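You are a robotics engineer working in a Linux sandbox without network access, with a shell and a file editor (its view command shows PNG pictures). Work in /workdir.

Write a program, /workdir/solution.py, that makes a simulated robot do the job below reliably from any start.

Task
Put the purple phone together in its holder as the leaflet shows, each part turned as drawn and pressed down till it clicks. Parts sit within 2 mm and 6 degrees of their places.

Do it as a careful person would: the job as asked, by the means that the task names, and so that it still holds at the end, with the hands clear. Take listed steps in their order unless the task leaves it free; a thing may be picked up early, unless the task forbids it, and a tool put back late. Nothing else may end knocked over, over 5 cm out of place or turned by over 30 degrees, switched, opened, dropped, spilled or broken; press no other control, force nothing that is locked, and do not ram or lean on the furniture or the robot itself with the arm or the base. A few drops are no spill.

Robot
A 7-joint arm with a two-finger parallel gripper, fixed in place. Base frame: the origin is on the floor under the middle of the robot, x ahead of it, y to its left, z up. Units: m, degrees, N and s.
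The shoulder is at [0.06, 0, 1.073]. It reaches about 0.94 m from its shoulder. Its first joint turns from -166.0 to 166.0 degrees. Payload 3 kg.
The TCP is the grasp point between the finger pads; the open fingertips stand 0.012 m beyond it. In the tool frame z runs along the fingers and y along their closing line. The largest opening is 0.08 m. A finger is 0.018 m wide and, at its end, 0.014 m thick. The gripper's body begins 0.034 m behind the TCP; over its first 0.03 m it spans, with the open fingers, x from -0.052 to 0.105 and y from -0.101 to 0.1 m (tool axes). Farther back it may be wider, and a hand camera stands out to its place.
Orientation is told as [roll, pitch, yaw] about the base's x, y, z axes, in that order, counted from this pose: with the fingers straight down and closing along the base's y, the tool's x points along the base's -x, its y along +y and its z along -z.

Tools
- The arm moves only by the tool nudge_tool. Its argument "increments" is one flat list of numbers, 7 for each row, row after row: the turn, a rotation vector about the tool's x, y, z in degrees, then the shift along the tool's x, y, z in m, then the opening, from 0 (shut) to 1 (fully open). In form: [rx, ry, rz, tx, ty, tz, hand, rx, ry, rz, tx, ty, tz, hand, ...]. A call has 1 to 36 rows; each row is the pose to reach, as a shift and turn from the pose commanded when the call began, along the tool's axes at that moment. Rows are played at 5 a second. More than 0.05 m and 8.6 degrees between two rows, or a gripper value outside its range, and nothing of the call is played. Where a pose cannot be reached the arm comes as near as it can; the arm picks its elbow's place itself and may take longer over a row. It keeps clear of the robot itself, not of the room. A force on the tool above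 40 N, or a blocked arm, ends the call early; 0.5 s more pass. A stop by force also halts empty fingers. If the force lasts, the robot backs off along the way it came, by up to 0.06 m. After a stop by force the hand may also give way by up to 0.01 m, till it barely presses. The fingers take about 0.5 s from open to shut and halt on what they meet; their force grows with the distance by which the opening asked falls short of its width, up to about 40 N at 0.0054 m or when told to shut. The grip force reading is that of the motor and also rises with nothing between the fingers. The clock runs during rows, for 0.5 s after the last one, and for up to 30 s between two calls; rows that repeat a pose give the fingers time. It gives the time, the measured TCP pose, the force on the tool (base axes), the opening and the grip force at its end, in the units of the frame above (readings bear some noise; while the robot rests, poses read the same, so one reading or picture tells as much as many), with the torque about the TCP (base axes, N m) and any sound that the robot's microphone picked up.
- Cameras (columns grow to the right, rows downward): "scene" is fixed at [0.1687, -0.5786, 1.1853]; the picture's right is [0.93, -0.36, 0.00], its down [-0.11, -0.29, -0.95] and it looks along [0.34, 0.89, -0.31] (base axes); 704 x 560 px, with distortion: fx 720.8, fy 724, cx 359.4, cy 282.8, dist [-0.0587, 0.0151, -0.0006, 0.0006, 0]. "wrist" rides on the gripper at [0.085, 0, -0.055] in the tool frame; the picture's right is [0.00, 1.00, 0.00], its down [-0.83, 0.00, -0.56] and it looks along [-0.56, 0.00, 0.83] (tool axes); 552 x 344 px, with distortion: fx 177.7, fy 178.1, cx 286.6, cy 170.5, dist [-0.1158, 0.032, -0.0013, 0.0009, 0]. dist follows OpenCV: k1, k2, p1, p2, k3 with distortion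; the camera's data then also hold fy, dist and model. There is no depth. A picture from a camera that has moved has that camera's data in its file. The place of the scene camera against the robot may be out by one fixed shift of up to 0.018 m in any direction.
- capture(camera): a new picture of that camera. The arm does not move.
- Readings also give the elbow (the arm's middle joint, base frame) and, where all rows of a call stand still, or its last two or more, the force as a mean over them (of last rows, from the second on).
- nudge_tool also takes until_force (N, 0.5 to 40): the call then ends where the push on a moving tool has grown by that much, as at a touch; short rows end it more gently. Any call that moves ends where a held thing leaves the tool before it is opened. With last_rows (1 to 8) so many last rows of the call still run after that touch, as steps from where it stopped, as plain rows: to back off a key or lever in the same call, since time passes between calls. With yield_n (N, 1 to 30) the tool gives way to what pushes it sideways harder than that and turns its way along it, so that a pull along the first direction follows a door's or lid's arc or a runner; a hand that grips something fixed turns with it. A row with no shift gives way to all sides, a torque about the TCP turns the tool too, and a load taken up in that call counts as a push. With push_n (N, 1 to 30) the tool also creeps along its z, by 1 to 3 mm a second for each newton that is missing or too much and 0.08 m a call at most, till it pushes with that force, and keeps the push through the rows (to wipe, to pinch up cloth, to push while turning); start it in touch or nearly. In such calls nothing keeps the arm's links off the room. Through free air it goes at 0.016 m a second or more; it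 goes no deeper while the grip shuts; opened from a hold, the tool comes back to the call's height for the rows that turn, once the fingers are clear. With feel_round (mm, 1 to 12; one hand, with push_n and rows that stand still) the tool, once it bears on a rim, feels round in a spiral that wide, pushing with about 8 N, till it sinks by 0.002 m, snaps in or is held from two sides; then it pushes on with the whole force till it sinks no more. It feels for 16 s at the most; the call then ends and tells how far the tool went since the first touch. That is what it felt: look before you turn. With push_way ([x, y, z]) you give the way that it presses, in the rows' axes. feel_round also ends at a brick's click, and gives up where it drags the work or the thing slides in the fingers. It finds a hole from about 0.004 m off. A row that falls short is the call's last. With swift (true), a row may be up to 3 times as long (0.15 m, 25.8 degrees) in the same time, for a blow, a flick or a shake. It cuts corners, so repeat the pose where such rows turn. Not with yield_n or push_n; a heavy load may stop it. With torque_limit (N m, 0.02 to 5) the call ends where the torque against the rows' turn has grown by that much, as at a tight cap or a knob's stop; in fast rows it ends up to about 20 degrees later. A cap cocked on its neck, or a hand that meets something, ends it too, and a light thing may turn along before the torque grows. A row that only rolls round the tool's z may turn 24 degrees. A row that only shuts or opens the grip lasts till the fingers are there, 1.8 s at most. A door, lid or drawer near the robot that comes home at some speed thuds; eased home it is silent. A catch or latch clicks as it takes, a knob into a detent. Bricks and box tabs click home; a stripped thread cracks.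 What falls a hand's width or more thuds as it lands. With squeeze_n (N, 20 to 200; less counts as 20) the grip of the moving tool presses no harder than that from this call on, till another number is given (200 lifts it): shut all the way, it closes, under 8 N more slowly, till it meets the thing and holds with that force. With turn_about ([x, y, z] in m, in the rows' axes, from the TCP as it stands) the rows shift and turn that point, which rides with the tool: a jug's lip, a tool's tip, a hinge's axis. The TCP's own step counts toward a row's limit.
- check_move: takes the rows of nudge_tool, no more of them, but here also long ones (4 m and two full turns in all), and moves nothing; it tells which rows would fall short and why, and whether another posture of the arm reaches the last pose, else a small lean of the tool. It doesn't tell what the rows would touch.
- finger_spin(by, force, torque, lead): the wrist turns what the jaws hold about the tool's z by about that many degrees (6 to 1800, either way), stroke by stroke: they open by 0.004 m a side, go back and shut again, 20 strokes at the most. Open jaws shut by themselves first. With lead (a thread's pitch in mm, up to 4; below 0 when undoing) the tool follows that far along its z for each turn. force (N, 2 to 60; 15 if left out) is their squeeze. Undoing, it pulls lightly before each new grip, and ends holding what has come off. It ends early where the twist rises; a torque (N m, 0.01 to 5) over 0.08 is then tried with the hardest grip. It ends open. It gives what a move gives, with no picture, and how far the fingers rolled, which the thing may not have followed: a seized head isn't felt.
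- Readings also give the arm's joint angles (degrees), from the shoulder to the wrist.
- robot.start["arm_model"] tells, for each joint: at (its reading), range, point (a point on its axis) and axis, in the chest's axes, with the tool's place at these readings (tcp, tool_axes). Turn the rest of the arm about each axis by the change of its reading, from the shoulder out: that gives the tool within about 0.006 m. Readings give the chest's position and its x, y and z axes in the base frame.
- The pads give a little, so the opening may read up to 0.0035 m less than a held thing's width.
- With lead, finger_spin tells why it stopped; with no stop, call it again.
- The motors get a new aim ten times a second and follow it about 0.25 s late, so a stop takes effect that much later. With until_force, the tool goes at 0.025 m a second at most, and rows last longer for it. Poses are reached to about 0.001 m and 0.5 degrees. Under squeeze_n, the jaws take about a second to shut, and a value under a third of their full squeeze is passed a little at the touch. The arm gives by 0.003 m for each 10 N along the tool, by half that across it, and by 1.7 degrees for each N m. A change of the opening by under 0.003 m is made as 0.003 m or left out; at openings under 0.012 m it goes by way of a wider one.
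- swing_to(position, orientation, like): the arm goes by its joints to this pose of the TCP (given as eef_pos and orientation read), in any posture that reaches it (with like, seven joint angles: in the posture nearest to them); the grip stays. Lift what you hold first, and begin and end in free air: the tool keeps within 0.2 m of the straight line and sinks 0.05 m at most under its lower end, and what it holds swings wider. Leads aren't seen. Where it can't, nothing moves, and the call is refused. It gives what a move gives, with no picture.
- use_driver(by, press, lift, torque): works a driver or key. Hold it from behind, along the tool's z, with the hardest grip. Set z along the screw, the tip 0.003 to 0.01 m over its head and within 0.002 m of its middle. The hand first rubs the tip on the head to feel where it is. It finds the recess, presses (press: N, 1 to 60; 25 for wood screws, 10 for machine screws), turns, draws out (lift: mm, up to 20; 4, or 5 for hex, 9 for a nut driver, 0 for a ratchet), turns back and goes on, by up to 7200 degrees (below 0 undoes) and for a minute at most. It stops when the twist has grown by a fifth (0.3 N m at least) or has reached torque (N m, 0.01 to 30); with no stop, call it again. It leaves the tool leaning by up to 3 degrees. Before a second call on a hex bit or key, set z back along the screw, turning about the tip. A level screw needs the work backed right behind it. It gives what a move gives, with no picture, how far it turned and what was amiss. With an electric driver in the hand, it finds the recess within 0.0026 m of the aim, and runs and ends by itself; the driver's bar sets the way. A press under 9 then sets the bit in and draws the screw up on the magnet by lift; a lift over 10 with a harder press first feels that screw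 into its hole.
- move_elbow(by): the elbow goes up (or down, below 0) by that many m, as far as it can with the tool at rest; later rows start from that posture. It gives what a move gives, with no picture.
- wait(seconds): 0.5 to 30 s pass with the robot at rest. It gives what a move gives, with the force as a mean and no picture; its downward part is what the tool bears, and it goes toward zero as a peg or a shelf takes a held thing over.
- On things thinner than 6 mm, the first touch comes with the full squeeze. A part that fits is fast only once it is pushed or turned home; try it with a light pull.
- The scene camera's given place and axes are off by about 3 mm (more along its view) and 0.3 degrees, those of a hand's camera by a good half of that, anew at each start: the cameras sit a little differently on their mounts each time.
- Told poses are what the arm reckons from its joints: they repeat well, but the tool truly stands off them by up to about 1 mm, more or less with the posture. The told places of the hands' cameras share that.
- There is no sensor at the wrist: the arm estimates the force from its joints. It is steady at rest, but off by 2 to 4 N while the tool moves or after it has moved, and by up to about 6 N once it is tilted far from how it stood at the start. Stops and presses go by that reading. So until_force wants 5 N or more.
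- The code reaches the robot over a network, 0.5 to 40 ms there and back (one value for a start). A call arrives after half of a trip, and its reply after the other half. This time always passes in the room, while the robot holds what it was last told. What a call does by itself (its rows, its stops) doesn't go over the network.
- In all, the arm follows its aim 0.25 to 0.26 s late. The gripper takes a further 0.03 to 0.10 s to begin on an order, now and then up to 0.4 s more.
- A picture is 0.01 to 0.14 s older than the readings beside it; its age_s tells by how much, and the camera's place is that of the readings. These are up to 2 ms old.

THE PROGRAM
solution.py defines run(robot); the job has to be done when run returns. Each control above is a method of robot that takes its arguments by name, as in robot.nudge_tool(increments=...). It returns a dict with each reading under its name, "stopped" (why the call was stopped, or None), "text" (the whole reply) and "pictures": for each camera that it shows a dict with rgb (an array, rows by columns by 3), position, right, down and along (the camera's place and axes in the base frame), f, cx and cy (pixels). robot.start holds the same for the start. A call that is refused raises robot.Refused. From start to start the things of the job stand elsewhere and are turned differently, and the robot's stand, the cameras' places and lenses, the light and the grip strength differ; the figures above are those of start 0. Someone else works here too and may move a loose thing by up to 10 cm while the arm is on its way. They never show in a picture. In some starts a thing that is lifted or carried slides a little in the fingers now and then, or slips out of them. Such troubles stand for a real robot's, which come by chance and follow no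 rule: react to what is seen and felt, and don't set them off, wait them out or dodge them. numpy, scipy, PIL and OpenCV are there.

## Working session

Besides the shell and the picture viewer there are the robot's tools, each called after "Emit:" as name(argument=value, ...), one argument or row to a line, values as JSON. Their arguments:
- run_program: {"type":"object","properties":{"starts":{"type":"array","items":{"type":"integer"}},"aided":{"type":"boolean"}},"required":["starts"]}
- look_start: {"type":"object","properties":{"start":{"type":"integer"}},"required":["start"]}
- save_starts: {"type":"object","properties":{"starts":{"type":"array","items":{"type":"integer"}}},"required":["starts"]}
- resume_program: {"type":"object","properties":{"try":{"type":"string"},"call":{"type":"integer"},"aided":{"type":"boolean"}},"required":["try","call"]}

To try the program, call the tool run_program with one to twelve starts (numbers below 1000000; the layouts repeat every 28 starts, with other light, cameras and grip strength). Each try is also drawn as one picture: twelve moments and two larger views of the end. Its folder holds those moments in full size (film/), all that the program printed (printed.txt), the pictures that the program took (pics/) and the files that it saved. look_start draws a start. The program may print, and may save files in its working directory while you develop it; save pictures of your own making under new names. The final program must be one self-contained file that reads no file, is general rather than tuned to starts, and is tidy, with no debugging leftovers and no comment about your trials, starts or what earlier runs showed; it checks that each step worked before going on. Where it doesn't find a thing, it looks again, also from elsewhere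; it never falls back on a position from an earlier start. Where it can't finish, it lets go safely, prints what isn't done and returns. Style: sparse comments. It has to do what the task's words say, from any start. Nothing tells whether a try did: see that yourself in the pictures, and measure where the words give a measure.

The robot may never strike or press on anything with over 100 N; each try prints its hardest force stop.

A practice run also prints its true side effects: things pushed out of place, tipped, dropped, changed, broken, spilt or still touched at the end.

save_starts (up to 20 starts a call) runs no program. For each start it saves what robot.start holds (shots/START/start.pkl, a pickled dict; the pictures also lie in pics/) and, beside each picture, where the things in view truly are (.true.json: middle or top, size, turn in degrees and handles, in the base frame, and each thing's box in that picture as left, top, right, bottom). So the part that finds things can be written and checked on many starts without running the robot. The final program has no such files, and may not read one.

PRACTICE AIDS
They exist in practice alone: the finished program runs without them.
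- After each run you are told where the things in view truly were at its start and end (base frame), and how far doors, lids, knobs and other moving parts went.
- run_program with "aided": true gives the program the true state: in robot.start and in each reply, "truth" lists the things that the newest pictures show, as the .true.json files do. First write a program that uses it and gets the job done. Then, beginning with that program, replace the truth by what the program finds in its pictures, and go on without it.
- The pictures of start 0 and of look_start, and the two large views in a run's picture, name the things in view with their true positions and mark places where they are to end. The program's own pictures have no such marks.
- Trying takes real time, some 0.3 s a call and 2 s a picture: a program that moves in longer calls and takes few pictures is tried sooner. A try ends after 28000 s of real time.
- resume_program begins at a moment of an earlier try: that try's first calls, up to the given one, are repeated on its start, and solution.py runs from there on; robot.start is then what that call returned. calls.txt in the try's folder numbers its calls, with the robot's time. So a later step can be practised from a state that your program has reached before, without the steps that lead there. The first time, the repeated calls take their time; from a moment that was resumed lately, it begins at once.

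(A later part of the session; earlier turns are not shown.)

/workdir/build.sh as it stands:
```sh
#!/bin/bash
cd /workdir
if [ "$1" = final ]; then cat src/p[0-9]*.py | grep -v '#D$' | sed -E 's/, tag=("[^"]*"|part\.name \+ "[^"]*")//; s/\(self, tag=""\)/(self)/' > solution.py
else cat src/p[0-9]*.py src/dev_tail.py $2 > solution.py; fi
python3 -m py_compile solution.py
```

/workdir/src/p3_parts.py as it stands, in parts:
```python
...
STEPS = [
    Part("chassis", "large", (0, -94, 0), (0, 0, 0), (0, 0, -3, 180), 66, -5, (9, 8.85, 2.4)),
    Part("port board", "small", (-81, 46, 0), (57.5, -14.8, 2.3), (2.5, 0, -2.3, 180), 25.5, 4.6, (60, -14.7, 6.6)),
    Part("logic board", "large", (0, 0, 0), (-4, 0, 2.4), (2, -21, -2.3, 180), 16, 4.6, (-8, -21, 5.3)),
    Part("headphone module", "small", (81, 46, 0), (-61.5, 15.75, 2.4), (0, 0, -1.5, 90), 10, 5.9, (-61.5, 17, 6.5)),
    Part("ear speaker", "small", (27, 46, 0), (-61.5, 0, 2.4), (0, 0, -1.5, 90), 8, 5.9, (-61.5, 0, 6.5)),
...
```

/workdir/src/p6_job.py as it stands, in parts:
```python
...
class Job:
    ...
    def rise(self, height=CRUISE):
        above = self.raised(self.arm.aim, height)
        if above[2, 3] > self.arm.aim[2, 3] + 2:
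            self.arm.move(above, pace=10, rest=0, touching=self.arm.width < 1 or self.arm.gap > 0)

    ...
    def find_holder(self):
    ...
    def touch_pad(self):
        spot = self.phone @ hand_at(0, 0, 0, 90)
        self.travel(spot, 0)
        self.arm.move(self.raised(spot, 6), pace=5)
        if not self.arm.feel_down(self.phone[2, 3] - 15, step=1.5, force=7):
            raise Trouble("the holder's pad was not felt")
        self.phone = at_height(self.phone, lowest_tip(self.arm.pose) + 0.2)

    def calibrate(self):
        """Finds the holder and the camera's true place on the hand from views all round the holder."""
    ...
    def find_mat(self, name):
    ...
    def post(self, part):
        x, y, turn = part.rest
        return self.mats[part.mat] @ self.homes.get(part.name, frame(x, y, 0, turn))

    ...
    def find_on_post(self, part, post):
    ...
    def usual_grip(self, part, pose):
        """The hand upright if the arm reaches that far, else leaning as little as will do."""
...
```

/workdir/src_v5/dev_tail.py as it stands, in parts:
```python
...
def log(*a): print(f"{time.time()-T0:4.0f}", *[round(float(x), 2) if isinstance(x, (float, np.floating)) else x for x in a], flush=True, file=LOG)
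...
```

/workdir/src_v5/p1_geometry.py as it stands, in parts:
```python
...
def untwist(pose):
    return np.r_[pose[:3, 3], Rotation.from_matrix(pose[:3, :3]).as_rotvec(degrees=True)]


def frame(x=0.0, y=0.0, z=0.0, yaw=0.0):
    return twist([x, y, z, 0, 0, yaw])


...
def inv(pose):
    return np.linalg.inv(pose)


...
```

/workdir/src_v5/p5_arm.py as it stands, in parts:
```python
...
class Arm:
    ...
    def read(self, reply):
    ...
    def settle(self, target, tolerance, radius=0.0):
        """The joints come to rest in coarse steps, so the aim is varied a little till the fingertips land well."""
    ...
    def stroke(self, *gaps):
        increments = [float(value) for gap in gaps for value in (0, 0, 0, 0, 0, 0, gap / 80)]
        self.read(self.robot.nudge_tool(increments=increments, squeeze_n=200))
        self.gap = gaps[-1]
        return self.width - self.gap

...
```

Emit:
run_program(
  starts=[1,3,4,5,10,12,8,9],
  aided=true,
)

```text
start 1: the program ran to its end; ended at 1598 s after 1231 calls; force stops 0; side effects: ph sim is still touched; picture: runs/056_start1/film.png
truly, at the start (base frame, m): phone chassis middle [0.473, 0.525, 0.755], turned -95.0 degrees; logic board middle [0.567, 0.516, 0.753], turned -95.0 degrees; port board middle [0.652, 0.129, 0.753], turned -86.0 degrees; selfie camera middle [0.656, 0.076, 0.753], turned -86.0 degrees; ear speaker middle [0.66, 0.022, 0.753], turned -86.0 degrees; headphone module middle [0.665, -0.032, 0.753], turned -86.0 degrees; speaker block middle [0.602, 0.126, 0.754], turned -86.0 degrees; coin motor middle [0.606, 0.072, 0.753], turned -86.0 degrees; wide camera middle [0.611, 0.018, 0.753], turned -86.0 degrees; zoom camera middle [0.615, -0.036, 0.753],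 turned -86.0 degrees; square shield middle [0.55, 0.121, 0.752], turned -86.0 degrees; long shield middle [0.555, 0.068, 0.752], turned -86.0 degrees; micro sim middle [0.559, 0.014, 0.751], turned -86.0 degrees; memory card middle [0.563, -0.04, 0.751], turned -86.0 degrees; link board middle [0.499, 0.117, 0.752], turned -86.0 degrees; pouch battery middle [0.716, 0.107, 0.753], turned -86.0 degrees
truly, at the end (base frame, m): phone chassis middle [0.473, 0.525, 0.755], turned -95.0 degrees; logic board middle [0.567, 0.516, 0.753], turned -95.0 degrees; port board middle [0.652, 0.13, 0.753], turned -86.0 degrees; selfie camera middle [0.657, 0.076, 0.753], turned -86.0 degrees; ear speaker middle [0.661, 0.022, 0.753], turned -86.0 degrees; headphone module middle [0.665, -0.032, 0.753], turned -86.0 degrees; speaker block middle [0.603, 0.126, 0.754], turned -86.0 degrees; coin motor middle [0.607, 0.072, 0.753], turned -86.0 degrees; wide camera middle [0.611, 0.018, 0.753], turned -86.0 degrees; zoom camera middle [0.615, -0.036, 0.753], turned -86.0 degrees; square shield middle [0.551, 0.122, 0.752], turned -86.0 degrees; long shield middle [0.555, 0.068, 0.752], turned -86.0 degrees; micro sim middle [0.562, 0.012, 0.78], turned -107.0 degrees; memory card middle [0.56, -0.015, 0.743], turned -177.0 degrees; link board middle [0.541, -0.041, 0.744], turned 3.0 degrees; pouch battery middle [0.716, 0.107, 0.753], turned -86.0 degrees

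start 3: the program ran to its end; ended at 1778 s after 1372 calls; force stops 0; side effects: ph sim is still touched; picture: runs/056_start3/film.png
truly, at the start (base frame, m): phone chassis middle [0.499, 0.538, 0.755], turned -88.0 degrees; logic board middle [0.593, 0.541, 0.753], turned -88.0 degrees; port board middle [0.621, 0.145, 0.753], turned -97.0 degrees; selfie camera middle [0.615, 0.092, 0.753], turned -97.0 degrees; ear speaker middle [0.609, 0.038, 0.753], turned -97.0 degrees; headphone module middle [0.603, -0.016, 0.753], turned -97.0 degrees; speaker block middle [0.572, 0.151, 0.754], turned -97.0 degrees; coin motor middle [0.565, 0.097, 0.753], turned -97.0 degrees; wide camera middle [0.559, 0.044, 0.753], turned -97.0 degrees; zoom camera middle [0.553, -0.01, 0.753], turned -97.0 degrees; square shield middle [0.52, 0.157, 0.752], turned -97.0 degrees; long shield middle [0.514, 0.103, 0.752], turned -97.0 degrees; micro sim middle [0.508, 0.05, 0.751], turned -97.0 degrees; memory card middle [0.502, -0.004, 0.751], turned -97.0 degrees; link board middle [0.468, 0.163, 0.752], turned -97.0 degrees; pouch battery middle [0.68, 0.112, 0.753], turned -97.0 degrees
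truly, at the end (base frame, m): phone chassis middle [0.499, 0.538, 0.755], turned -88.0 degrees; logic board middle [0.593, 0.541, 0.753], turned -88.0 degrees; port board middle [0.625, 0.144, 0.753], turned -96.0 degrees; selfie camera middle [0.619, 0.09, 0.753], turned -96.0 degrees; ear speaker middle [0.614, 0.037, 0.753], turned -96.0 degrees; headphone module middle [0.608, -0.017, 0.753], turned -96.0 degrees; coin motor middle [0.57, 0.096, 0.753], turned -96.0 degrees; wide camera middle [0.564, 0.042, 0.753], turned -96.0 degrees; zoom camera middle [0.558, -0.012, 0.753], turned -96.0 degrees; square shield middle [0.524, 0.155, 0.752], turned -96.0 degrees; long shield middle [0.518, 0.102, 0.752], turned -96.0 degrees; micro sim middle [0.519, 0.048, 0.781], turned -98.0 degrees; memory card middle [0.508, -0.006, 0.751], turned 83.0 degrees; link board middle [0.488, 0.159, 0.744], turned -94.0 degrees; pouch battery middle [0.684, 0.11, 0.753], turned -96.0 degrees; charging coil middle [0.673, 0.003, 0.752], turned -96.0 degrees

start 4: the program ran to its end; ended at 1253 s after 981 calls; force stops 0; side effects: none; picture: runs/056_start4/film.png
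truly, at the start (base frame, m): phone chassis middle [-0.002, 0.665, 0.755], turned -37.0 degrees; logic board middle [0.054, 0.74, 0.753], turned -37.0 degrees; port board middle [0.342, 0.496, 0.753], turned -57.0 degrees; selfie camera middle [0.371, 0.451, 0.753], turned -57.0 degrees; ear speaker middle [0.4, 0.406, 0.753], turned -57.0 degrees; headphone module middle [0.43, 0.36, 0.753], turned -57.0 degrees; speaker block middle [0.3, 0.469, 0.754], turned -57.0 degrees; coin motor middle [0.329, 0.424, 0.753], turned -57.0 degrees; wide camera middle [0.358, 0.378, 0.753], turned -57.0 degrees; zoom camera middle [0.388, 0.333, 0.753], turned -57.0 degrees; square shield middle [0.256, 0.441, 0.752], turned -57.0 degrees; long shield middle [0.285, 0.395, 0.752], turned -57.0 degrees; micro sim middle [0.315, 0.35, 0.751], turned -57.0 degrees; memory card middle [0.344, 0.305, 0.751], turned -57.0 degrees; link board middle [0.212, 0.412, 0.752], turned -57.0 degrees; pouch battery middle [0.408, 0.507, 0.753], turned -57.0 degrees
truly, at the end (base frame, m): phone chassis middle [-0.002, 0.665, 0.755], turned -37.0 degrees; logic board middle [0.054, 0.74, 0.753], turned -37.0 degrees; port board middle [0.341, 0.496, 0.753], turned -57.0 degrees; selfie camera middle [0.37, 0.451, 0.753], turned -57.0 degrees; ear speaker middle [0.399, 0.405, 0.753], turned -57.0 degrees; headphone module middle [0.428, 0.36, 0.753], turned -57.0 degrees; speaker block middle [0.299, 0.469, 0.754], turned -57.0 degrees; coin motor middle [0.328, 0.424, 0.753], turned -57.0 degrees; wide camera middle [0.357, 0.378, 0.753], turned -57.0 degrees; zoom camera middle [0.387, 0.333, 0.753], turned -57.0 degrees; square shield middle [0.255, 0.441, 0.752], turned -57.0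 degrees; long shield middle [0.284, 0.396, 0.752], turned -57.0 degrees; micro sim middle [0.312, 0.352, 0.751], turned -60.0 degrees; memory card middle [0.344, 0.306, 0.751], turned -58.0 degrees; link board middle [0.36, 0.316, 0.744], turned 53.0 degrees; pouch battery middle [0.408, 0.507, 0.753], turned -58.0 degrees

start 5: the program ran to its end; ended at 1683 s after 1316 calls; force stops 0; side effects: none; picture: runs/056_start5/film.png
truly, at the start (base frame, m): phone chassis middle [0.05, 0.674, 0.755], turned -32.0 degrees; logic board middle [0.099, 0.754, 0.753], turned -32.0 degrees; port board middle [0.353, 0.502, 0.753], turned -45.0 degrees; selfie camera middle [0.391, 0.463, 0.753], turned -45.0 degrees; ear speaker middle [0.428, 0.425, 0.753], turned -45.0 degrees; headphone module middle [0.466, 0.386, 0.753], turned -45.0 degrees; speaker block middle [0.317, 0.467, 0.754], turned -45.0 degrees; coin motor middle [0.355, 0.428, 0.753], turned -45.0 degrees; wide camera middle [0.393, 0.39, 0.753], turned -45.0 degrees; zoom camera middle [0.431, 0.351, 0.753], turned -45.0 degrees; square shield middle [0.28, 0.43, 0.752], turned -45.0 degrees; long shield middle [0.318, 0.392, 0.752], turned -45.0 degrees; micro sim middle [0.356, 0.353, 0.751], turned -45.0 degrees; memory card middle [0.394, 0.315, 0.751], turned -45.0 degrees; link board middle [0.243, 0.394, 0.752], turned -45.0 degrees; pouch battery middle [0.416, 0.526, 0.753], turned -45.0 degrees
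truly, at the end (base frame, m): phone chassis middle [0.05, 0.674, 0.755], turned -32.0 degrees; port board middle [0.352, 0.499, 0.753], turned -45.0 degrees; selfie camera middle [0.39, 0.46, 0.753], turned -45.0 degrees; ear speaker middle [0.427, 0.422, 0.753], turned -46.0 degrees; headphone module middle [0.465, 0.383, 0.753], turned -45.0 degrees; speaker block middle [0.316, 0.464, 0.754], turned -46.0 degrees; coin motor middle [0.354, 0.425, 0.753], turned -45.0 degrees; wide camera middle [0.392, 0.387, 0.753], turned -45.0 degrees; zoom camera middle [0.43, 0.348, 0.753], turned -46.0 degrees; square shield middle [0.279, 0.427, 0.752], turned -45.0 degrees; long shield middle [0.317, 0.389, 0.752], turned -46.0 degrees; micro sim middle [0.346, 0.343, 0.743], turned -46.0 degrees; memory card middle [0.393, 0.313, 0.751], turned -47.0 degrees; link board middle [0.243, 0.391, 0.752], turned -49.0 degrees; pouch battery middle [0.415, 0.523, 0.753], turned -46.0 degrees; charging coil middle [0.49, 0.446, 0.752], turned -46.0 degrees

start 10: the program ran to its end; ended at 1961 s after 1524 calls; force stops 0; side effects: ph memory is still touched; picture: runs/056_start10/film.png
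truly, at the start (base frame, m): phone chassis middle [0.477, 0.511, 0.755], turned -93.0 degrees; logic board middle [0.571, 0.507, 0.753], turned -93.0 degrees; port board middle [0.639, 0.173, 0.753], turned -85.0 degrees; selfie camera middle [0.643, 0.119, 0.753], turned -85.0 degrees; ear speaker middle [0.648, 0.065, 0.753], turned -85.0 degrees; headphone module middle [0.653, 0.011, 0.753], turned -85.0 degrees; speaker block middle [0.589, 0.168, 0.754], turned -85.0 degrees; coin motor middle [0.593, 0.114, 0.753], turned -85.0 degrees; wide camera middle [0.598, 0.061, 0.753], turned -85.0 degrees; zoom camera middle [0.603, 0.007, 0.753], turned -85.0 degrees; square shield middle [0.537, 0.164, 0.752], turned -85.0 degrees; long shield middle [0.542, 0.11, 0.752], turned -85.0 degrees; micro sim middle [0.546, 0.056, 0.751], turned -85.0 degrees; memory card middle [0.551, 0.002, 0.751], turned -85.0 degrees; link board middle [0.485, 0.159, 0.752], turned -85.0 degrees; pouch battery middle [0.703, 0.151, 0.753], turned -85.0 degrees
truly, at the end (base frame, m): phone chassis middle [0.477, 0.511, 0.755], turned -93.0 degrees; port board middle [0.644, 0.173, 0.753], turned -85.0 degrees; selfie camera middle [0.649, 0.119, 0.753], turned -85.0 degrees; ear speaker middle [0.654, 0.066, 0.753], turned -85.0 degrees; headphone module middle [0.659, 0.012, 0.753], turned -84.0 degrees; speaker block middle [0.594, 0.169, 0.754], turned -85.0 degrees; coin motor middle [0.599, 0.115, 0.753], turned -85.0 degrees; wide camera middle [0.604, 0.061, 0.753], turned -85.0 degrees; zoom camera middle [0.609, 0.007, 0.753], turned -85.0 degrees; square shield middle [0.543, 0.164, 0.752], turned -85.0 degrees; long shield middle [0.547, 0.11, 0.752], turned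 -85.0 degrees; micro sim middle [0.554, 0.055, 0.751], turned -87.0 degrees; memory card middle [0.557, 0.055, 0.78], turned -85.0 degrees; link board middle [0.479, 0.154, 0.744], turned -78.0 degrees; pouch battery middle [0.708, 0.152, 0.753], turned -85.0 degrees; charging coil middle [0.718, 0.044, 0.752], turned -85.0 degrees

start 12: the program ran to its end; ended at 1518 s after 1244 calls; force stops 0; side effects: ph sim is still touched; picture: runs/056_start12/film.png
truly, at the start (base frame, m): phone chassis middle [0.449, 0.548, 0.755], turned -84.0 degrees; logic board middle [0.543, 0.557, 0.753], turned -84.0 degrees; port board middle [0.562, 0.174, 0.753], turned -90.0 degrees; selfie camera middle [0.562, 0.12, 0.753], turned -90.0 degrees; ear speaker middle [0.562, 0.066, 0.753], turned -90.0 degrees; headphone module middle [0.562, 0.012, 0.753], turned -90.0 degrees; speaker block middle [0.512, 0.174, 0.754], turned -90.0 degrees; coin motor middle [0.512, 0.12, 0.753], turned -90.0 degrees; wide camera middle [0.512, 0.066, 0.753], turned -90.0 degrees; zoom camera middle [0.512, 0.012, 0.753], turned -90.0 degrees; square shield middle [0.46, 0.174, 0.752], turned -90.0 degrees; long shield middle [0.46, 0.12, 0.752], turned -90.0 degrees; micro sim middle [0.46, 0.066, 0.751], turned -90.0 degrees; memory card middle [0.46, 0.012, 0.751], turned -90.0 degrees; link board middle [0.408, 0.174, 0.752], turned -90.0 degrees; pouch battery middle [0.624, 0.147, 0.753], turned -90.0 degrees
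truly, at the end (base frame, m): phone chassis middle [0.449, 0.548, 0.755], turned -84.0 degrees; logic board middle [0.543, 0.557, 0.753], turned -84.0 degrees; port board middle [0.564, 0.175, 0.753], turned -90.0 degrees; selfie camera middle [0.564, 0.121, 0.753], turned -90.0 degrees; ear speaker middle [0.564, 0.067, 0.753], turned -90.0 degrees; headphone module middle [0.565, 0.013, 0.753], turned -90.0 degrees; speaker block middle [0.514, 0.175, 0.754], turned -90.0 degrees; coin motor middle [0.514, 0.121, 0.753], turned -90.0 degrees; wide camera middle [0.514, 0.067, 0.753], turned -90.0 degrees; zoom camera middle [0.515, 0.013, 0.753], turned -90.0 degrees; square shield middle [0.462, 0.174, 0.752], turned -90.0 degrees; long shield middle [0.462, 0.12, 0.752], turned -90.0 degrees; micro sim middle [0.459, 0.072, 0.78], turned -84.0 degrees; memory card middle [0.464, 0.01, 0.751], turned -96.0 degrees; link board middle [0.417, 0.173, 0.748], turned -90.0 degrees; pouch battery middle [0.626, 0.148, 0.753], turned -90.0 degrees

start 8: the program ran to its end; ended at 2906 s after 2155 calls; force stops 0; side effects: none; picture: runs/056_start8/film.png
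truly, at the start (base frame, m): phone chassis middle [0.004, 0.651, 0.755], turned -36.0 degrees; logic board middle [0.058, 0.728, 0.753], turned -36.0 degrees; port board middle [0.352, 0.505, 0.753], turned -54.0 degrees; selfie camera middle [0.384, 0.461, 0.753], turned -54.0 degrees; ear speaker middle [0.416, 0.418, 0.753], turned -54.0 degrees; headphone module middle [0.448, 0.374, 0.753], turned -54.0 degrees; speaker block middle [0.312, 0.475, 0.754], turned -54.0 degrees; coin motor middle [0.344, 0.431, 0.753], turned -54.0 degrees; wide camera middle [0.376, 0.388, 0.753], turned -54.0 degrees; zoom camera middle [0.408, 0.345, 0.753], turned -54.0 degrees; square shield middle [0.27, 0.444, 0.752], turned -54.0 degrees; long shield middle [0.302, 0.4, 0.752], turned -54.0 degrees; micro sim middle [0.334, 0.357, 0.751], turned -54.0 degrees; memory card middle [0.366, 0.314, 0.751], turned -54.0 degrees; link board middle [0.228, 0.413, 0.752], turned -54.0 degrees; pouch battery middle [0.418, 0.52, 0.753], turned -54.0 degrees
truly, at the end (base frame, m): logic board middle [0.058, 0.728, 0.753], turned -36.0 degrees; port board middle [0.353, 0.505, 0.753], turned -53.0 degrees; selfie camera middle [0.385, 0.461, 0.753], turned -53.0 degrees; ear speaker middle [0.417, 0.418, 0.753], turned -53.0 degrees; headphone module middle [0.449, 0.375, 0.753], turned -53.0 degrees; speaker block middle [0.313, 0.475, 0.754], turned -53.0 degrees; coin motor middle [0.345, 0.432, 0.753], turned -53.0 degrees; wide camera middle [0.377, 0.388, 0.753], turned -53.0 degrees; zoom camera middle [0.409, 0.345, 0.753], turned -53.0 degrees; square shield middle [0.271, 0.444, 0.752], turned -53.0 degrees; long shield middle [0.303, 0.401, 0.752], turned -53.0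 degrees; micro sim middle [0.336, 0.357, 0.751], turned -58.0 degrees; memory card middle [0.378, 0.317, 0.743], turned -57.0 degrees; pouch battery middle [0.419, 0.52, 0.753], turned -53.0 degrees; charging coil middle [0.483, 0.433, 0.752], turned -53.0 degrees; antenna cover middle [0.261, 0.37, 0.754], turned 37.0 degrees

start 9: the program ran to its end; ended at 1525 s after 1293 calls; force stops 0; side effects: ph memory is still touched; picture: runs/056_start9/film.png
truly, at the start (base frame, m): phone chassis middle [0.009, 0.674, 0.755], turned -46.0 degrees; logic board middle [0.077, 0.739, 0.753], turned -46.0 degrees; port board middle [0.374, 0.49, 0.753], turned -50.0 degrees; selfie camera middle [0.409, 0.449, 0.753], turned -50.0 degrees; ear speaker middle [0.444, 0.408, 0.753], turned -50.0 degrees; headphone module middle [0.479, 0.367, 0.753], turned -50.0 degrees; speaker block middle [0.336, 0.458, 0.754], turned -50.0 degrees; coin motor middle [0.371, 0.417, 0.753], turned -50.0 degrees; wide camera middle [0.406, 0.375, 0.753], turned -50.0 degrees; zoom camera middle [0.441, 0.334, 0.753], turned -50.0 degrees; square shield middle [0.296, 0.424, 0.752], turned -50.0 degrees; long shield middle [0.331, 0.383, 0.752], turned -50.0 degrees; micro sim middle [0.366, 0.342, 0.751], turned -50.0 degrees; memory card middle [0.401, 0.301, 0.751], turned -50.0 degrees; link board middle [0.257, 0.39, 0.752], turned -50.0 degrees; pouch battery middle [0.439, 0.51, 0.753], turned -50.0 degrees
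truly, at the end (base frame, m): phone chassis middle [0.009, 0.674, 0.755], turned -46.0 degrees; logic board middle [0.077, 0.739, 0.753], turned -46.0 degrees; port board middle [0.375, 0.491, 0.753], turned -49.0 degrees; selfie camera middle [0.411, 0.45, 0.753], turned -49.0 degrees; ear speaker middle [0.446, 0.409, 0.753], turned -49.0 degrees; headphone module middle [0.481, 0.368, 0.753], turned -49.0 degrees; speaker block middle [0.338, 0.458, 0.754], turned -49.0 degrees; coin motor middle [0.373, 0.417, 0.753], turned -49.0 degrees; wide camera middle [0.408, 0.377, 0.753], turned -49.0 degrees; zoom camera middle [0.443, 0.336, 0.753], turned -49.0 degrees; square shield middle [0.298, 0.424, 0.752], turned -49.0 degrees; long shield middle [0.333, 0.384, 0.752], turned -49.0 degrees; micro sim middle [0.368, 0.344, 0.751], turned -56.0 degrees; memory card middle [0.372, 0.347, 0.78], turned -57.0 degrees; link board middle [0.265, 0.384, 0.749], turned 131.0 degrees; pouch battery middle [0.44, 0.511, 0.753], turned -49.0 degrees
```

```bash
cd /workdir && cat > t11.py <<'EOF'
import glob,re,collections,sys,numpy as np
D=collections.defaultdict(list)
for f in glob.glob(f'runs/{sys.argv[1]}*/log.txt'):
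    for l in open(f):
        w=l.split()
        if len(w)>1 and w[1]=='TRIAL':
            D[w[2],w[3]].append([float(x) for x in w[4:9]])
            if float(w[7])>25 or float(w[8])>5: print(f[5:16],l.strip())
        elif 'LOST' in l or 'CRASH' in l: print(f,l[:300])
for k in sorted(D):
    a=np.array(D[k]); print(k,len(a),'flip',(a[:,3]>25).sum(),'t>13',(a[:,3]>13).sum(),'t>3',(a[:,3]>3).sum(),'stage1 t>3',(a[:,2]>3).sum(),'w2 %.2f'%np.median(a[:,1]))
EOF
python3 t11.py 056
```

```text
056_start5/ 408 TRIAL memory C 0.2 -3.4 69 125 180 [-1.  1.  0.] 0.0
056_start5/ 477 TRIAL micro B 0.2 -3.5 74 87 102 [-5. -4. -2.] 0.0
056_start12 205 TRIAL link C 0.4 -0.8 64 64 63 [ 7. -1. -4.] 1.0
runs/056_start12/log.txt  495 LOST micro sim

056_start8/ 114 TRIAL link C 0.3 -4.5 45 66 55 [ 2. -3.  6.] 0.0
056_start8/ 350 TRIAL memory C 0.2 -2.8 105 91 81 [ 6.  1. -3.] 0.0
056_start1/ 396 TRIAL memory C 0.2 -1.2 0 2 6 [3. 0. 3.] 0.0
runs/056_start1/log.txt  491 LOST micro sim

056_start10 165 TRIAL link D 0.4 -3.4 64 65 44 [-1. -2.  3.] 0.0
runs/056_start10/log.txt  264 LOST memory card

runs/056_start4/log.txt  107 LOST link board

056_start4/ 166 TRIAL memory B 0.2 -3.4 59 121 144 [1. 1. 4.] 0.0
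056_start3/ 159 TRIAL link D 0.3 -3.5 0 113 128 [ 2. -1.  4.] 1.0
056_start3/ 244 TRIAL memory B 0.3 -3.5 0 58 0 [-1.  1.  0.] 0.0
056_start3/ 324 TRIAL memory D 0.2 -4.5 0 129 152 [ 1. -1.  4.] 179.0
runs/056_start3/log.txt  525 LOST micro sim

056_start9/ 220 TRIAL link F 0.2 -4.5 0 111 121 [-1. -4.  7.] 151.0
runs/056_start9/log.txt  306 LOST memory card

('link', 'B') 28 flip 0 t>13 3 t>3 12 stage1 t>3 0 w2 -1.00
('link', 'C') 45 flip 2 t>13 3 t>3 24 stage1 t>3 2 w2 -1.00
('link', 'D') 45 flip 2 t>13 5 t>3 17 stage1 t>3 1 w2 -0.90
('link', 'F') 38 flip 1 t>13 5 t>3 17 stage1 t>3 0 w2 -1.00
('memory', 'B') 29 flip 2 t>13 2 t>3 11 stage1 t>3 1 w2 -1.10
('memory', 'C') 34 flip 2 t>13 2 t>3 10 stage1 t>3 2 w2 -1.20
('memory', 'D') 36 flip 1 t>13 1 t>3 15 stage1 t>3 1 w2 -1.10
('memory', 'F') 39 flip 0 t>13 1 t>3 11 stage1 t>3 0 w2 -1.10
('micro', 'B') 62 flip 1 t>13 1 t>3 17 stage1 t>3 1 w2 -1.10
('micro', 'C') 61 flip 0 t>13 0 t>3 17 stage1 t>3 0 w2 -1.10
('micro', 'D') 73 flip 0 t>13 0 t>3 19 stage1 t>3 1 w2 -1.00
('micro', 'F') 65 flip 0 t>13 0 t>3 23 stage1 t>3 0 w2 -1.10
```

```bash
cd /workdir && cat > x27.py <<'EOF'
def tilt_now(name):
    t = [t for t in TRUTH.get("now") or [] if t["name"].endswith(name)]
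    return (t[0]["tilt"], np.array(t[0]["centre"]) * 1000, t[0]["yaw"]) if t else (999, np.zeros(3), 0)
def rows(arm, poses, gaps, **kw):
    R = [untwist(inv(arm.aim) @ p) for p in poses]
    arm.read(arm.robot.nudge_tool(increments=[float(v) for r, g in zip(R, gaps) for v in (*r[3:], *r[:3] / 1000, g / 80)], **kw))
    arm.aim = poses[-1]; arm.gap = gaps[-1]
def xrun(s):
    s.find_holder(); s.touch_pad(); s.calibrate(); s.find_mat("small")
    rng = np.random.default_rng(int(abs(s.mount[0, 3]) * 1e5)); arm = s.arm
    P = {p.name: p for p in STEPS}
    for name in ("link board", "memory card", "micro sim"):
        part = P[name]; w = part.width
        pose = s.find_on_post(part, s.post(part))
        if pose is None: log("LOST", name); continue
        home = tilt_now(name)[1]; base = s.usual_grip(part, pose)
        arm.settle(base, 0.4); base = arm.aim
        for k in range(150):
            if time.time() - T0 > 1300: return
            e = frame(*rng.normal(0, 0.25, 2), 0, rng.normal(0, 0.5)); tool = base @ e; up = frame(z=12) @ tool
            step = int(rng.choice([3, 5])); mode = rng.choice(["shut", "step20", "step200"])
            extra = [[], [80], [30, 5], [80, 80]][rng.integers(4)]
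            gaps = [arm.gap] * 3 + list(extra) + [w + step + 3.7]
            rows(arm, [up] * len(gaps), gaps, squeeze_n=200)
            want = w + step + 0.2; g = arm.width - np.floor(arm.width - want); 
            if arm.width - g < 2.5: arm.stroke(arm.width + 3); g = arm.width - np.floor(arm.width - want)
            rows(arm, [up, frame(z=4) @ tool, tool, tool, tool], [g] * 5, squeeze_n=200)
            t0 = tilt_now(name); w0 = arm.width; off = (inv(base) @ arm.pose)[1, 3]
            if t0[0] > 5: log("KNOCK", name); break
            arm.stroke(arm.width - step); w1 = arm.width; t1 = tilt_now(name)
            if mode != "shut": rows(arm, [tool], [w1 - 3], squeeze_n=int(mode[4:])); 
            tm = tilt_now(name); wm = arm.width
            rows(arm, [tool], [0], squeeze_n=20); w2 = arm.width; t2 = tilt_now(name)
            drift = (t2[1] - home) * [1, 1, 0]
            if t2[0] < 15 and abs((inv(base)[:3, :3] @ drift)[0]) > 1.6:
                back = frame(*-drift * 0.8) @ tool
                rows(arm, [frame(z=2) @ tool, frame(z=2) @ back, frame(z=0.4) @ back, frame(z=0.4) @ back], [0] * 4)
            rows(arm, [arm.aim], [w + 5], squeeze_n=20); t3 = tilt_now(name)
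            log("TRIAL", name.split()[0], step, mode, "%.2f %.2f %.2f %.2f %.2f" % (w0 - w - step, w1 - w, wm - w, w2 - w, off), t1[0], tm[0], t2[0], t3[0], k)
            if t3[0] > 5 or np.linalg.norm(t3[1] - home) > 4: break
        arm.stroke(w + 12); s.rise()
Job.run = xrun
EOF
./build.sh dev x27.py; cat > t11.py <<'EOF'
import glob,re,collections,sys,numpy as np
R=[]
for pat in sys.argv[1:]:
  for f in glob.glob(f'runs/{pat}*/log.txt'):
    for l in open(f):
        w=l.split()
        if len(w)>1 and w[1]=='TRIAL':
            R.append((w[2],int(w[3]),w[4],*map(float,w[5:15])))
            if R[-1][10]>25 or R[-1][11]>5: print(f[10:16],*w[2:])
        elif 'LOST' in l or 'CRASH' in l or 'KNOCK' in l: print(f,l[:300].strip())
def rep(name,sel):
    a=np.array([r[3:] for r in R if sel(r)])
    if len(a): ok=a[:,5]<=25; print('%-22s n=%4d s1flip %d s1>3 %d | s2flip %d >13 %d >3 %.0f%%'%(name,len(a),(~ok).sum(),(a[:,5]>3).sum(),(a[ok,7]>25).sum(),(a[ok,7]>13).sum(),100*(a[ok,7]>3).mean()))
for p in sorted({r[0] for r in R}): rep(p,lambda r:r[0]==p)
for s in sorted({r[1] for r in R}): rep('step %d'%s,lambda r:r[1]==s)
for m in sorted({r[2] for r in R}): rep(m,lambda r:r[2]==m)
for lo,hi in ((-9,.15),(.15,.35),(.35,.55),(.55,.75),(.75,1),(1,9)): rep('land %s..%s'%(lo,hi),lambda r:lo<=r[4]<hi)
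EOF
```

```text
(no output)
```

Emit:
run_program(
  starts=[1,3,4,5,10,12,8,9],
  aided=true,
)

```text
start 1: the program ran to its end; ended at 1791 s after 1406 calls; force stops 0; side effects: none; picture: runs/057_start1/film.png
truly, at the start (base frame, m): phone chassis middle [0.473, 0.525, 0.755], turned -95.0 degrees; logic board middle [0.567, 0.516, 0.753], turned -95.0 degrees; port board middle [0.652, 0.129, 0.753], turned -86.0 degrees; selfie camera middle [0.656, 0.076, 0.753], turned -86.0 degrees; ear speaker middle [0.66, 0.022, 0.753], turned -86.0 degrees; headphone module middle [0.665, -0.032, 0.753], turned -86.0 degrees; speaker block middle [0.602, 0.126, 0.754], turned -86.0 degrees; coin motor middle [0.606, 0.072, 0.753], turned -86.0 degrees; wide camera middle [0.611, 0.018, 0.753], turned -86.0 degrees; zoom camera middle [0.615, -0.036, 0.753], turned -86.0 degrees; square shield middle [0.55, 0.121, 0.752], turned -86.0 degrees; long shield middle [0.555, 0.068, 0.752], turned -86.0 degrees; micro sim middle [0.559, 0.014, 0.751], turned -86.0 degrees; memory card middle [0.563, -0.04, 0.751], turned -86.0 degrees; link board middle [0.499, 0.117, 0.752], turned -86.0 degrees; pouch battery middle [0.716, 0.107, 0.753], turned -86.0 degrees
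truly, at the end (base frame, m): phone chassis middle [0.473, 0.525, 0.755], turned -95.0 degrees; logic board middle [0.567, 0.516, 0.753], turned -95.0 degrees; port board middle [0.65, 0.129, 0.753], turned -86.0 degrees; selfie camera middle [0.654, 0.075, 0.753], turned -86.0 degrees; ear speaker middle [0.658, 0.021, 0.753], turned -86.0 degrees; headphone module middle [0.662, -0.033, 0.753], turned -86.0 degrees; speaker block middle [0.6, 0.125, 0.754], turned -86.0 degrees; wide camera middle [0.609, 0.018, 0.753], turned -86.0 degrees; zoom camera middle [0.613, -0.036, 0.753], turned -86.0 degrees; square shield middle [0.549, 0.122, 0.752], turned -86.0 degrees; long shield middle [0.553, 0.068, 0.752], turned -86.0 degrees; micro sim middle [0.551, 0.016, 0.748], turned -86.0 degrees; memory card middle [0.573, -0.037, 0.743], turned 5.0 degrees; link board middle [0.498, 0.117, 0.752], turned -86.0 degrees; pouch battery middle [0.714, 0.106, 0.753], turned -86.0 degrees; charging coil middle [0.722, -0.001, 0.752], turned -86.0 degrees

start 3: the program ran to its end; ended at 1008 s after 797 calls; force stops 0; side effects: ph sim is still touched; picture: runs/057_start3/film.png
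truly, at the start (base frame, m): phone chassis middle [0.499, 0.538, 0.755], turned -88.0 degrees; logic board middle [0.593, 0.541, 0.753], turned -88.0 degrees; port board middle [0.621, 0.145, 0.753], turned -97.0 degrees; selfie camera middle [0.615, 0.092, 0.753], turned -97.0 degrees; ear speaker middle [0.609, 0.038, 0.753], turned -97.0 degrees; headphone module middle [0.603, -0.016, 0.753], turned -97.0 degrees; speaker block middle [0.572, 0.151, 0.754], turned -97.0 degrees; coin motor middle [0.565, 0.097, 0.753], turned -97.0 degrees; wide camera middle [0.559, 0.044, 0.753], turned -97.0 degrees; zoom camera middle [0.553, -0.01, 0.753], turned -97.0 degrees; square shield middle [0.52, 0.157, 0.752], turned -97.0 degrees; long shield middle [0.514, 0.103, 0.752], turned -97.0 degrees; micro sim middle [0.508, 0.05, 0.751], turned -97.0 degrees; memory card middle [0.502, -0.004, 0.751], turned -97.0 degrees; link board middle [0.468, 0.163, 0.752], turned -97.0 degrees; pouch battery middle [0.68, 0.112, 0.753], turned -97.0 degrees
truly, at the end (base frame, m): phone chassis middle [0.499, 0.538, 0.755], turned -88.0 degrees; logic board middle [0.593, 0.541, 0.753], turned -88.0 degrees; port board middle [0.622, 0.145, 0.753], turned -96.0 degrees; selfie camera middle [0.616, 0.092, 0.753], turned -96.0 degrees; ear speaker middle [0.61, 0.038, 0.753], turned -96.0 degrees; headphone module middle [0.604, -0.016, 0.753], turned -96.0 degrees; speaker block middle [0.572, 0.151, 0.754], turned -96.0 degrees; coin motor middle [0.566, 0.097, 0.753], turned -96.0 degrees; wide camera middle [0.56, 0.044, 0.753], turned -96.0 degrees; zoom camera middle [0.554, -0.01, 0.753], turned -96.0 degrees; square shield middle [0.521, 0.157, 0.752], turned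 -96.0 degrees; long shield middle [0.515, 0.103, 0.752], turned -96.0 degrees; micro sim middle [0.5, 0.052, 0.78], turned -93.0 degrees; memory card middle [0.5, -0.003, 0.751], turned -96.0 degrees; link board middle [0.469, 0.17, 0.75], turned -96.0 degrees; pouch battery middle [0.681, 0.112, 0.753], turned -96.0 degrees

start 4: the program ran to its end; ended at 1341 s after 1026 calls; force stops 0; side effects: ph sim is still touched; picture: runs/057_start4/film.png
truly, at the start (base frame, m): phone chassis middle [-0.002, 0.665, 0.755], turned -37.0 degrees; logic board middle [0.054, 0.74, 0.753], turned -37.0 degrees; port board middle [0.342, 0.496, 0.753], turned -57.0 degrees; selfie camera middle [0.371, 0.451, 0.753], turned -57.0 degrees; ear speaker middle [0.4, 0.406, 0.753], turned -57.0 degrees; headphone module middle [0.43, 0.36, 0.753], turned -57.0 degrees; speaker block middle [0.3, 0.469, 0.754], turned -57.0 degrees; coin motor middle [0.329, 0.424, 0.753], turned -57.0 degrees; wide camera middle [0.358, 0.378, 0.753], turned -57.0 degrees; zoom camera middle [0.388, 0.333, 0.753], turned -57.0 degrees; square shield middle [0.256, 0.441, 0.752], turned -57.0 degrees; long shield middle [0.285, 0.395, 0.752], turned -57.0 degrees; micro sim middle [0.315, 0.35, 0.751], turned -57.0 degrees; memory card middle [0.344, 0.305, 0.751], turned -57.0 degrees; link board middle [0.212, 0.412, 0.752], turned -57.0 degrees; pouch battery middle [0.408, 0.507, 0.753], turned -57.0 degrees
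truly, at the end (base frame, m): phone chassis middle [-0.002, 0.665, 0.755], turned -37.0 degrees; logic board middle [0.054, 0.74, 0.753], turned -37.0 degrees; port board middle [0.342, 0.497, 0.753], turned -57.0 degrees; selfie camera middle [0.371, 0.452, 0.753], turned -57.0 degrees; ear speaker middle [0.4, 0.406, 0.753], turned -57.0 degrees; headphone module middle [0.43, 0.361, 0.753], turned -57.0 degrees; speaker block middle [0.3, 0.47, 0.754], turned -57.0 degrees; coin motor middle [0.329, 0.425, 0.753], turned -57.0 degrees; wide camera middle [0.358, 0.379, 0.753], turned -57.0 degrees; zoom camera middle [0.388, 0.334, 0.753], turned -57.0 degrees; square shield middle [0.256, 0.442, 0.752], turned -57.0 degrees; long shield middle [0.285, 0.396, 0.752], turned -57.0 degrees; micro sim middle [0.307, 0.347, 0.78], turned -57.0 degrees; memory card middle [0.346, 0.307, 0.751], turned -57.0 degrees; link board middle [0.213, 0.416, 0.752], turned 124.0 degrees; pouch battery middle [0.408, 0.508, 0.753], turned -57.0 degrees

start 5: the program ran to its end; ended at 861 s after 677 calls; force stops 0; side effects: none; picture: runs/057_start5/film.png
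truly, at the start (base frame, m): phone chassis middle [0.05, 0.674, 0.755], turned -32.0 degrees; logic board middle [0.099, 0.754, 0.753], turned -32.0 degrees; port board middle [0.353, 0.502, 0.753], turned -45.0 degrees; selfie camera middle [0.391, 0.463, 0.753], turned -45.0 degrees; ear speaker middle [0.428, 0.425, 0.753], turned -45.0 degrees; headphone module middle [0.466, 0.386, 0.753], turned -45.0 degrees; speaker block middle [0.317, 0.467, 0.754], turned -45.0 degrees; coin motor middle [0.355, 0.428, 0.753], turned -45.0 degrees; wide camera middle [0.393, 0.39, 0.753], turned -45.0 degrees; zoom camera middle [0.431, 0.351, 0.753], turned -45.0 degrees; square shield middle [0.28, 0.43, 0.752], turned -45.0 degrees; long shield middle [0.318, 0.392, 0.752], turned -45.0 degrees; micro sim middle [0.356, 0.353, 0.751], turned -45.0 degrees; memory card middle [0.394, 0.315, 0.751], turned -45.0 degrees; link board middle [0.243, 0.394, 0.752], turned -45.0 degrees; pouch battery middle [0.416, 0.526, 0.753], turned -45.0 degrees
truly, at the end (base frame, m): phone chassis middle [0.05, 0.674, 0.755], turned -32.0 degrees; port board middle [0.353, 0.501, 0.753], turned -45.0 degrees; selfie camera middle [0.391, 0.463, 0.753], turned -45.0 degrees; ear speaker middle [0.429, 0.425, 0.753], turned -45.0 degrees; headphone module middle [0.467, 0.386, 0.753], turned -45.0 degrees; speaker block middle [0.318, 0.466, 0.754], turned -45.0 degrees; coin motor middle [0.356, 0.428, 0.753], turned -45.0 degrees; wide camera middle [0.394, 0.389, 0.753], turned -45.0 degrees; zoom camera middle [0.432, 0.351, 0.753], turned -45.0 degrees; square shield middle [0.281, 0.429, 0.752], turned -45.0 degrees; long shield middle [0.319, 0.391, 0.752], turned -45.0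 degrees; micro sim middle [0.352, 0.349, 0.749], turned -46.0 degrees; memory card middle [0.392, 0.313, 0.751], turned -46.0 degrees; link board middle [0.239, 0.399, 0.75], turned -45.0 degrees; pouch battery middle [0.416, 0.526, 0.753], turned -45.0 degrees; charging coil middle [0.492, 0.449, 0.752], turned -45.0 degrees

start 10: the program ran to its end; ended at 648 s after 494 calls; force stops 0; side effects: ph sim is still touched; picture: runs/057_start10/film.png
truly, at the start (base frame, m): phone chassis middle [0.477, 0.511, 0.755], turned -93.0 degrees; logic board middle [0.571, 0.507, 0.753], turned -93.0 degrees; port board middle [0.639, 0.173, 0.753], turned -85.0 degrees; selfie camera middle [0.643, 0.119, 0.753], turned -85.0 degrees; ear speaker middle [0.648, 0.065, 0.753], turned -85.0 degrees; headphone module middle [0.653, 0.011, 0.753], turned -85.0 degrees; speaker block middle [0.589, 0.168, 0.754], turned -85.0 degrees; coin motor middle [0.593, 0.114, 0.753], turned -85.0 degrees; wide camera middle [0.598, 0.061, 0.753], turned -85.0 degrees; zoom camera middle [0.603, 0.007, 0.753], turned -85.0 degrees; square shield middle [0.537, 0.164, 0.752], turned -85.0 degrees; long shield middle [0.542, 0.11, 0.752], turned -85.0 degrees; micro sim middle [0.546, 0.056, 0.751], turned -85.0 degrees; memory card middle [0.551, 0.002, 0.751], turned -85.0 degrees; link board middle [0.485, 0.159, 0.752], turned -85.0 degrees; pouch battery middle [0.703, 0.151, 0.753], turned -85.0 degrees
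truly, at the end (base frame, m): phone chassis middle [0.477, 0.511, 0.755], turned -93.0 degrees; port board middle [0.64, 0.173, 0.753], turned -85.0 degrees; selfie camera middle [0.645, 0.12, 0.753], turned -85.0 degrees; ear speaker middle [0.65, 0.066, 0.753], turned -84.0 degrees; headphone module middle [0.654, 0.012, 0.753], turned -84.0 degrees; speaker block middle [0.59, 0.169, 0.754], turned -85.0 degrees; coin motor middle [0.595, 0.115, 0.753], turned -85.0 degrees; wide camera middle [0.6, 0.061, 0.753], turned -85.0 degrees; zoom camera middle [0.605, 0.008, 0.753], turned -85.0 degrees; square shield middle [0.538, 0.164, 0.752], turned -85.0 degrees; long shield middle [0.543, 0.111, 0.752], turned -85.0 degrees; micro sim middle [0.539, 0.056, 0.78], turned -84.0 degrees; memory card middle [0.55, 0.002, 0.751], turned -84.0 degrees; link board middle [0.487, 0.177, 0.744], turned -85.0 degrees; pouch battery middle [0.704, 0.152, 0.753], turned -85.0 degrees; charging coil middle [0.714, 0.044, 0.752], turned -85.0 degrees

start 12: the program ran to its end; ended at 824 s after 637 calls; force stops 0; side effects: none; picture: runs/057_start12/film.png
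truly, at the start (base frame, m): phone chassis middle [0.449, 0.548, 0.755], turned -84.0 degrees; logic board middle [0.543, 0.557, 0.753], turned -84.0 degrees; port board middle [0.562, 0.174, 0.753], turned -90.0 degrees; selfie camera middle [0.562, 0.12, 0.753], turned -90.0 degrees; ear speaker middle [0.562, 0.066, 0.753], turned -90.0 degrees; headphone module middle [0.562, 0.012, 0.753], turned -90.0 degrees; speaker block middle [0.512, 0.174, 0.754], turned -90.0 degrees; coin motor middle [0.512, 0.12, 0.753], turned -90.0 degrees; wide camera middle [0.512, 0.066, 0.753], turned -90.0 degrees; zoom camera middle [0.512, 0.012, 0.753], turned -90.0 degrees; square shield middle [0.46, 0.174, 0.752], turned -90.0 degrees; long shield middle [0.46, 0.12, 0.752], turned -90.0 degrees; micro sim middle [0.46, 0.066, 0.751], turned -90.0 degrees; memory card middle [0.46, 0.012, 0.751], turned -90.0 degrees; link board middle [0.408, 0.174, 0.752], turned -90.0 degrees; pouch battery middle [0.624, 0.147, 0.753], turned -90.0 degrees
truly, at the end (base frame, m): phone chassis middle [0.449, 0.548, 0.755], turned -84.0 degrees; logic board middle [0.543, 0.557, 0.753], turned -84.0 degrees; port board middle [0.563, 0.174, 0.753], turned -89.0 degrees; selfie camera middle [0.563, 0.12, 0.753], turned -90.0 degrees; ear speaker middle [0.564, 0.066, 0.753], turned -89.0 degrees; headphone module middle [0.564, 0.012, 0.753], turned -89.0 degrees; speaker block middle [0.513, 0.173, 0.754], turned -90.0 degrees; coin motor middle [0.513, 0.119, 0.753], turned -90.0 degrees; wide camera middle [0.514, 0.065, 0.753], turned -90.0 degrees; zoom camera middle [0.514, 0.011, 0.753], turned -89.0 degrees; square shield middle [0.461, 0.172, 0.752], turned -89.0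 degrees; long shield middle [0.461, 0.118, 0.752], turned -89.0 degrees; micro sim middle [0.465, 0.066, 0.751], turned -89.0 degrees; memory card middle [0.47, 0.011, 0.747], turned -90.0 degrees; link board middle [0.409, 0.175, 0.752], turned 91.0 degrees; pouch battery middle [0.625, 0.147, 0.753], turned -90.0 degrees

start 8: the program ran to its end; ended at 1751 s after 1373 calls; force stops 0; side effects: none; picture: runs/057_start8/film.png
truly, at the start (base frame, m): phone chassis middle [0.004, 0.651, 0.755], turned -36.0 degrees; logic board middle [0.058, 0.728, 0.753], turned -36.0 degrees; port board middle [0.352, 0.505, 0.753], turned -54.0 degrees; selfie camera middle [0.384, 0.461, 0.753], turned -54.0 degrees; ear speaker middle [0.416, 0.418, 0.753], turned -54.0 degrees; headphone module middle [0.448, 0.374, 0.753], turned -54.0 degrees; speaker block middle [0.312, 0.475, 0.754], turned -54.0 degrees; coin motor middle [0.344, 0.431, 0.753], turned -54.0 degrees; wide camera middle [0.376, 0.388, 0.753], turned -54.0 degrees; zoom camera middle [0.408, 0.345, 0.753], turned -54.0 degrees; square shield middle [0.27, 0.444, 0.752], turned -54.0 degrees; long shield middle [0.302, 0.4, 0.752], turned -54.0 degrees; micro sim middle [0.334, 0.357, 0.751], turned -54.0 degrees; memory card middle [0.366, 0.314, 0.751], turned -54.0 degrees; link board middle [0.228, 0.413, 0.752], turned -54.0 degrees; pouch battery middle [0.418, 0.52, 0.753], turned -54.0 degrees
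truly, at the end (base frame, m): logic board middle [0.058, 0.728, 0.753], turned -36.0 degrees; port board middle [0.351, 0.506, 0.753], turned -54.0 degrees; selfie camera middle [0.383, 0.462, 0.753], turned -54.0 degrees; ear speaker middle [0.414, 0.418, 0.753], turned -52.0 degrees; headphone module middle [0.444, 0.374, 0.753], turned -56.0 degrees; coin motor middle [0.342, 0.433, 0.753], turned -54.0 degrees; wide camera middle [0.373, 0.389, 0.753], turned -54.0 degrees; zoom camera middle [0.404, 0.345, 0.753], turned -54.0 degrees; square shield middle [0.269, 0.446, 0.752], turned -54.0 degrees; long shield middle [0.3, 0.402, 0.752], turned -54.0 degrees; micro sim middle [0.324, 0.381, 0.743], turned -83.0 degrees; memory card middle [0.372, 0.292, 0.743], turned 84.0 degrees; pouch battery middle [0.418, 0.521, 0.753], turned -54.0 degrees; charging coil middle [0.48, 0.433, 0.752], turned -54.0 degrees; antenna cover middle [0.258, 0.372, 0.754], turned 36.0 degrees; back shell middle [0.114, 0.806, 0.754], turned -36.0 degrees

start 9: the program ran to its end; ended at 809 s after 619 calls; force stops 0; side effects: ph memory is still touched; picture: runs/057_start9/film.png
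truly, at the start (base frame, m): phone chassis middle [0.009, 0.674, 0.755], turned -46.0 degrees; logic board middle [0.077, 0.739, 0.753], turned -46.0 degrees; port board middle [0.374, 0.49, 0.753], turned -50.0 degrees; selfie camera middle [0.409, 0.449, 0.753], turned -50.0 degrees; ear speaker middle [0.444, 0.408, 0.753], turned -50.0 degrees; headphone module middle [0.479, 0.367, 0.753], turned -50.0 degrees; speaker block middle [0.336, 0.458, 0.754], turned -50.0 degrees; coin motor middle [0.371, 0.417, 0.753], turned -50.0 degrees; wide camera middle [0.406, 0.375, 0.753], turned -50.0 degrees; zoom camera middle [0.441, 0.334, 0.753], turned -50.0 degrees; square shield middle [0.296, 0.424, 0.752], turned -50.0 degrees; long shield middle [0.331, 0.383, 0.752], turned -50.0 degrees; micro sim middle [0.366, 0.342, 0.751], turned -50.0 degrees; memory card middle [0.401, 0.301, 0.751], turned -50.0 degrees; link board middle [0.257, 0.39, 0.752], turned -50.0 degrees; pouch battery middle [0.439, 0.51, 0.753], turned -50.0 degrees
truly, at the end (base frame, m): phone chassis middle [0.009, 0.674, 0.755], turned -46.0 degrees; logic board middle [0.077, 0.739, 0.753], turned -46.0 degrees; port board middle [0.374, 0.49, 0.753], turned -50.0 degrees; selfie camera middle [0.409, 0.449, 0.753], turned -50.0 degrees; ear speaker middle [0.444, 0.408, 0.753], turned -50.0 degrees; headphone module middle [0.479, 0.367, 0.753], turned -50.0 degrees; speaker block middle [0.336, 0.458, 0.754], turned -50.0 degrees; wide camera middle [0.406, 0.375, 0.753], turned -50.0 degrees; zoom camera middle [0.441, 0.334, 0.753], turned -50.0 degrees; square shield middle [0.297, 0.424, 0.752], turned -50.0 degrees; long shield middle [0.331, 0.383, 0.752], turned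 -50.0 degrees; micro sim middle [0.362, 0.344, 0.751], turned -36.0 degrees; memory card middle [0.376, 0.348, 0.78], turned -49.0 degrees; link board middle [0.255, 0.389, 0.752], turned 131.0 degrees; pouch battery middle [0.439, 0.51, 0.753], turned -50.0 degrees; charging coil middle [0.509, 0.427, 0.752], turned -50.0 degrees
```

```bash
cd /workdir && python3 t11.py 057
```

```text
tart8/ link 5 shut 1.10 1.00 1.00 -4.50 4.03 0 0 90 90 85
tart8/ memory 3 shut 1.00 0.90 0.90 -3.20 -0.72 0 0 180 180 22
tart8/ micro 5 step20 1.00 0.90 -3.80 -3.50 1.09 0 180 180 180 118
runs/057_start5/log.txt 284 KNOCK link board
tart5/ memory 3 shut 0.90 0.90 0.90 -3.40 -0.42 0 0 117 180 6
tart5/ micro 3 step200 0.80 1.00 -3.50 -3.40 -0.35 0 87 86 74 11
tart1/ memory 5 step200 0.90 0.90 -3.50 -3.30 0.46 0 92 83 67 8
tart1/ micro 3 shut 0.80 0.80 0.80 -3.70 0.22 0 0 63 0 73
runs/057_start1/log.txt 584 KNOCK micro sim
tart9/ link 3 step20 0.70 0.60 -1.00 -1.00 -0.04 180 178 178 180 61
tart12 link 5 step200 0.90 0.80 -2.00 -4.40 -1.46 81 127 122 180 22
tart12 memory 5 shut 0.80 1.00 1.00 -3.60 -1.47 59 59 67 0 34
runs/057_start12/log.txt 255 KNOCK memory card
tart12 micro 3 step20 0.80 0.70 -2.20 -3.60 -0.95 0 128 119 180 39
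tart4/ link 3 shut 0.40 0.60 0.60 -4.60 1.04 0 0 125 164 114
tart4/ memory 5 shut 0.00 0.20 0.20 -3.40 -0.72 0 0 125 180 25
runs/057_start3/log.txt 212 KNOCK link board
tart3/ memory 5 step200 0.90 1.00 -2.30 -3.50 -0.23 0 27 118 180 7
tart10 link 5 step200 0.40 0.40 -2.20 -2.80 1.85 116 91 94 78 59
tart10 memory 3 step200 1.00 1.00 -3.80 -3.40 -0.34 0 108 126 180 5
link                   n= 635 s1flip 4 s1>3 9 | s2flip 2 >13 15 >3 58%
memory                 n= 134 s1flip 2 s1>3 2 | s2flip 6 >13 13 >3 66%
micro                  n= 359 s1flip 0 s1>3 0 | s2flip 4 >13 15 >3 55%
step 3                 n= 557 s1flip 2 s1>3 4 | s2flip 7 >13 24 >3 57%
step 5                 n= 571 s1flip 4 s1>3 7 | s2flip 5 >13 19 >3 59%
shut                   n= 344 s1flip 1 s1>3 2 | s2flip 6 >13 21 >3 59%
step20                 n= 368 s1flip 2 s1>3 4 | s2flip 2 >13 10 >3 55%
step200                n= 416 s1flip 3 s1>3 5 | s2flip 4 >13 12 >3 59%
land -9..0.15          n=  25 s1flip 0 s1>3 0 | s2flip 0 >13 0 >3 24%
land 0.15..0.35        n= 200 s1flip 0 s1>3 5 | s2flip 1 >13 2 >3 35%
land 0.35..0.55        n=  64 s1flip 2 s1>3 2 | s2flip 0 >13 0 >3 47%
land 0.55..0.75        n= 208 s1flip 2 s1>3 2 | s2flip 2 >13 5 >3 62%
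land 0.75..1           n= 249 s1flip 1 s1>3 1 | s2flip 5 >13 16 >3 69%
land 1..9              n= 382 s1flip 1 s1>3 1 | s2flip 4 >13 20 >3 64%
```

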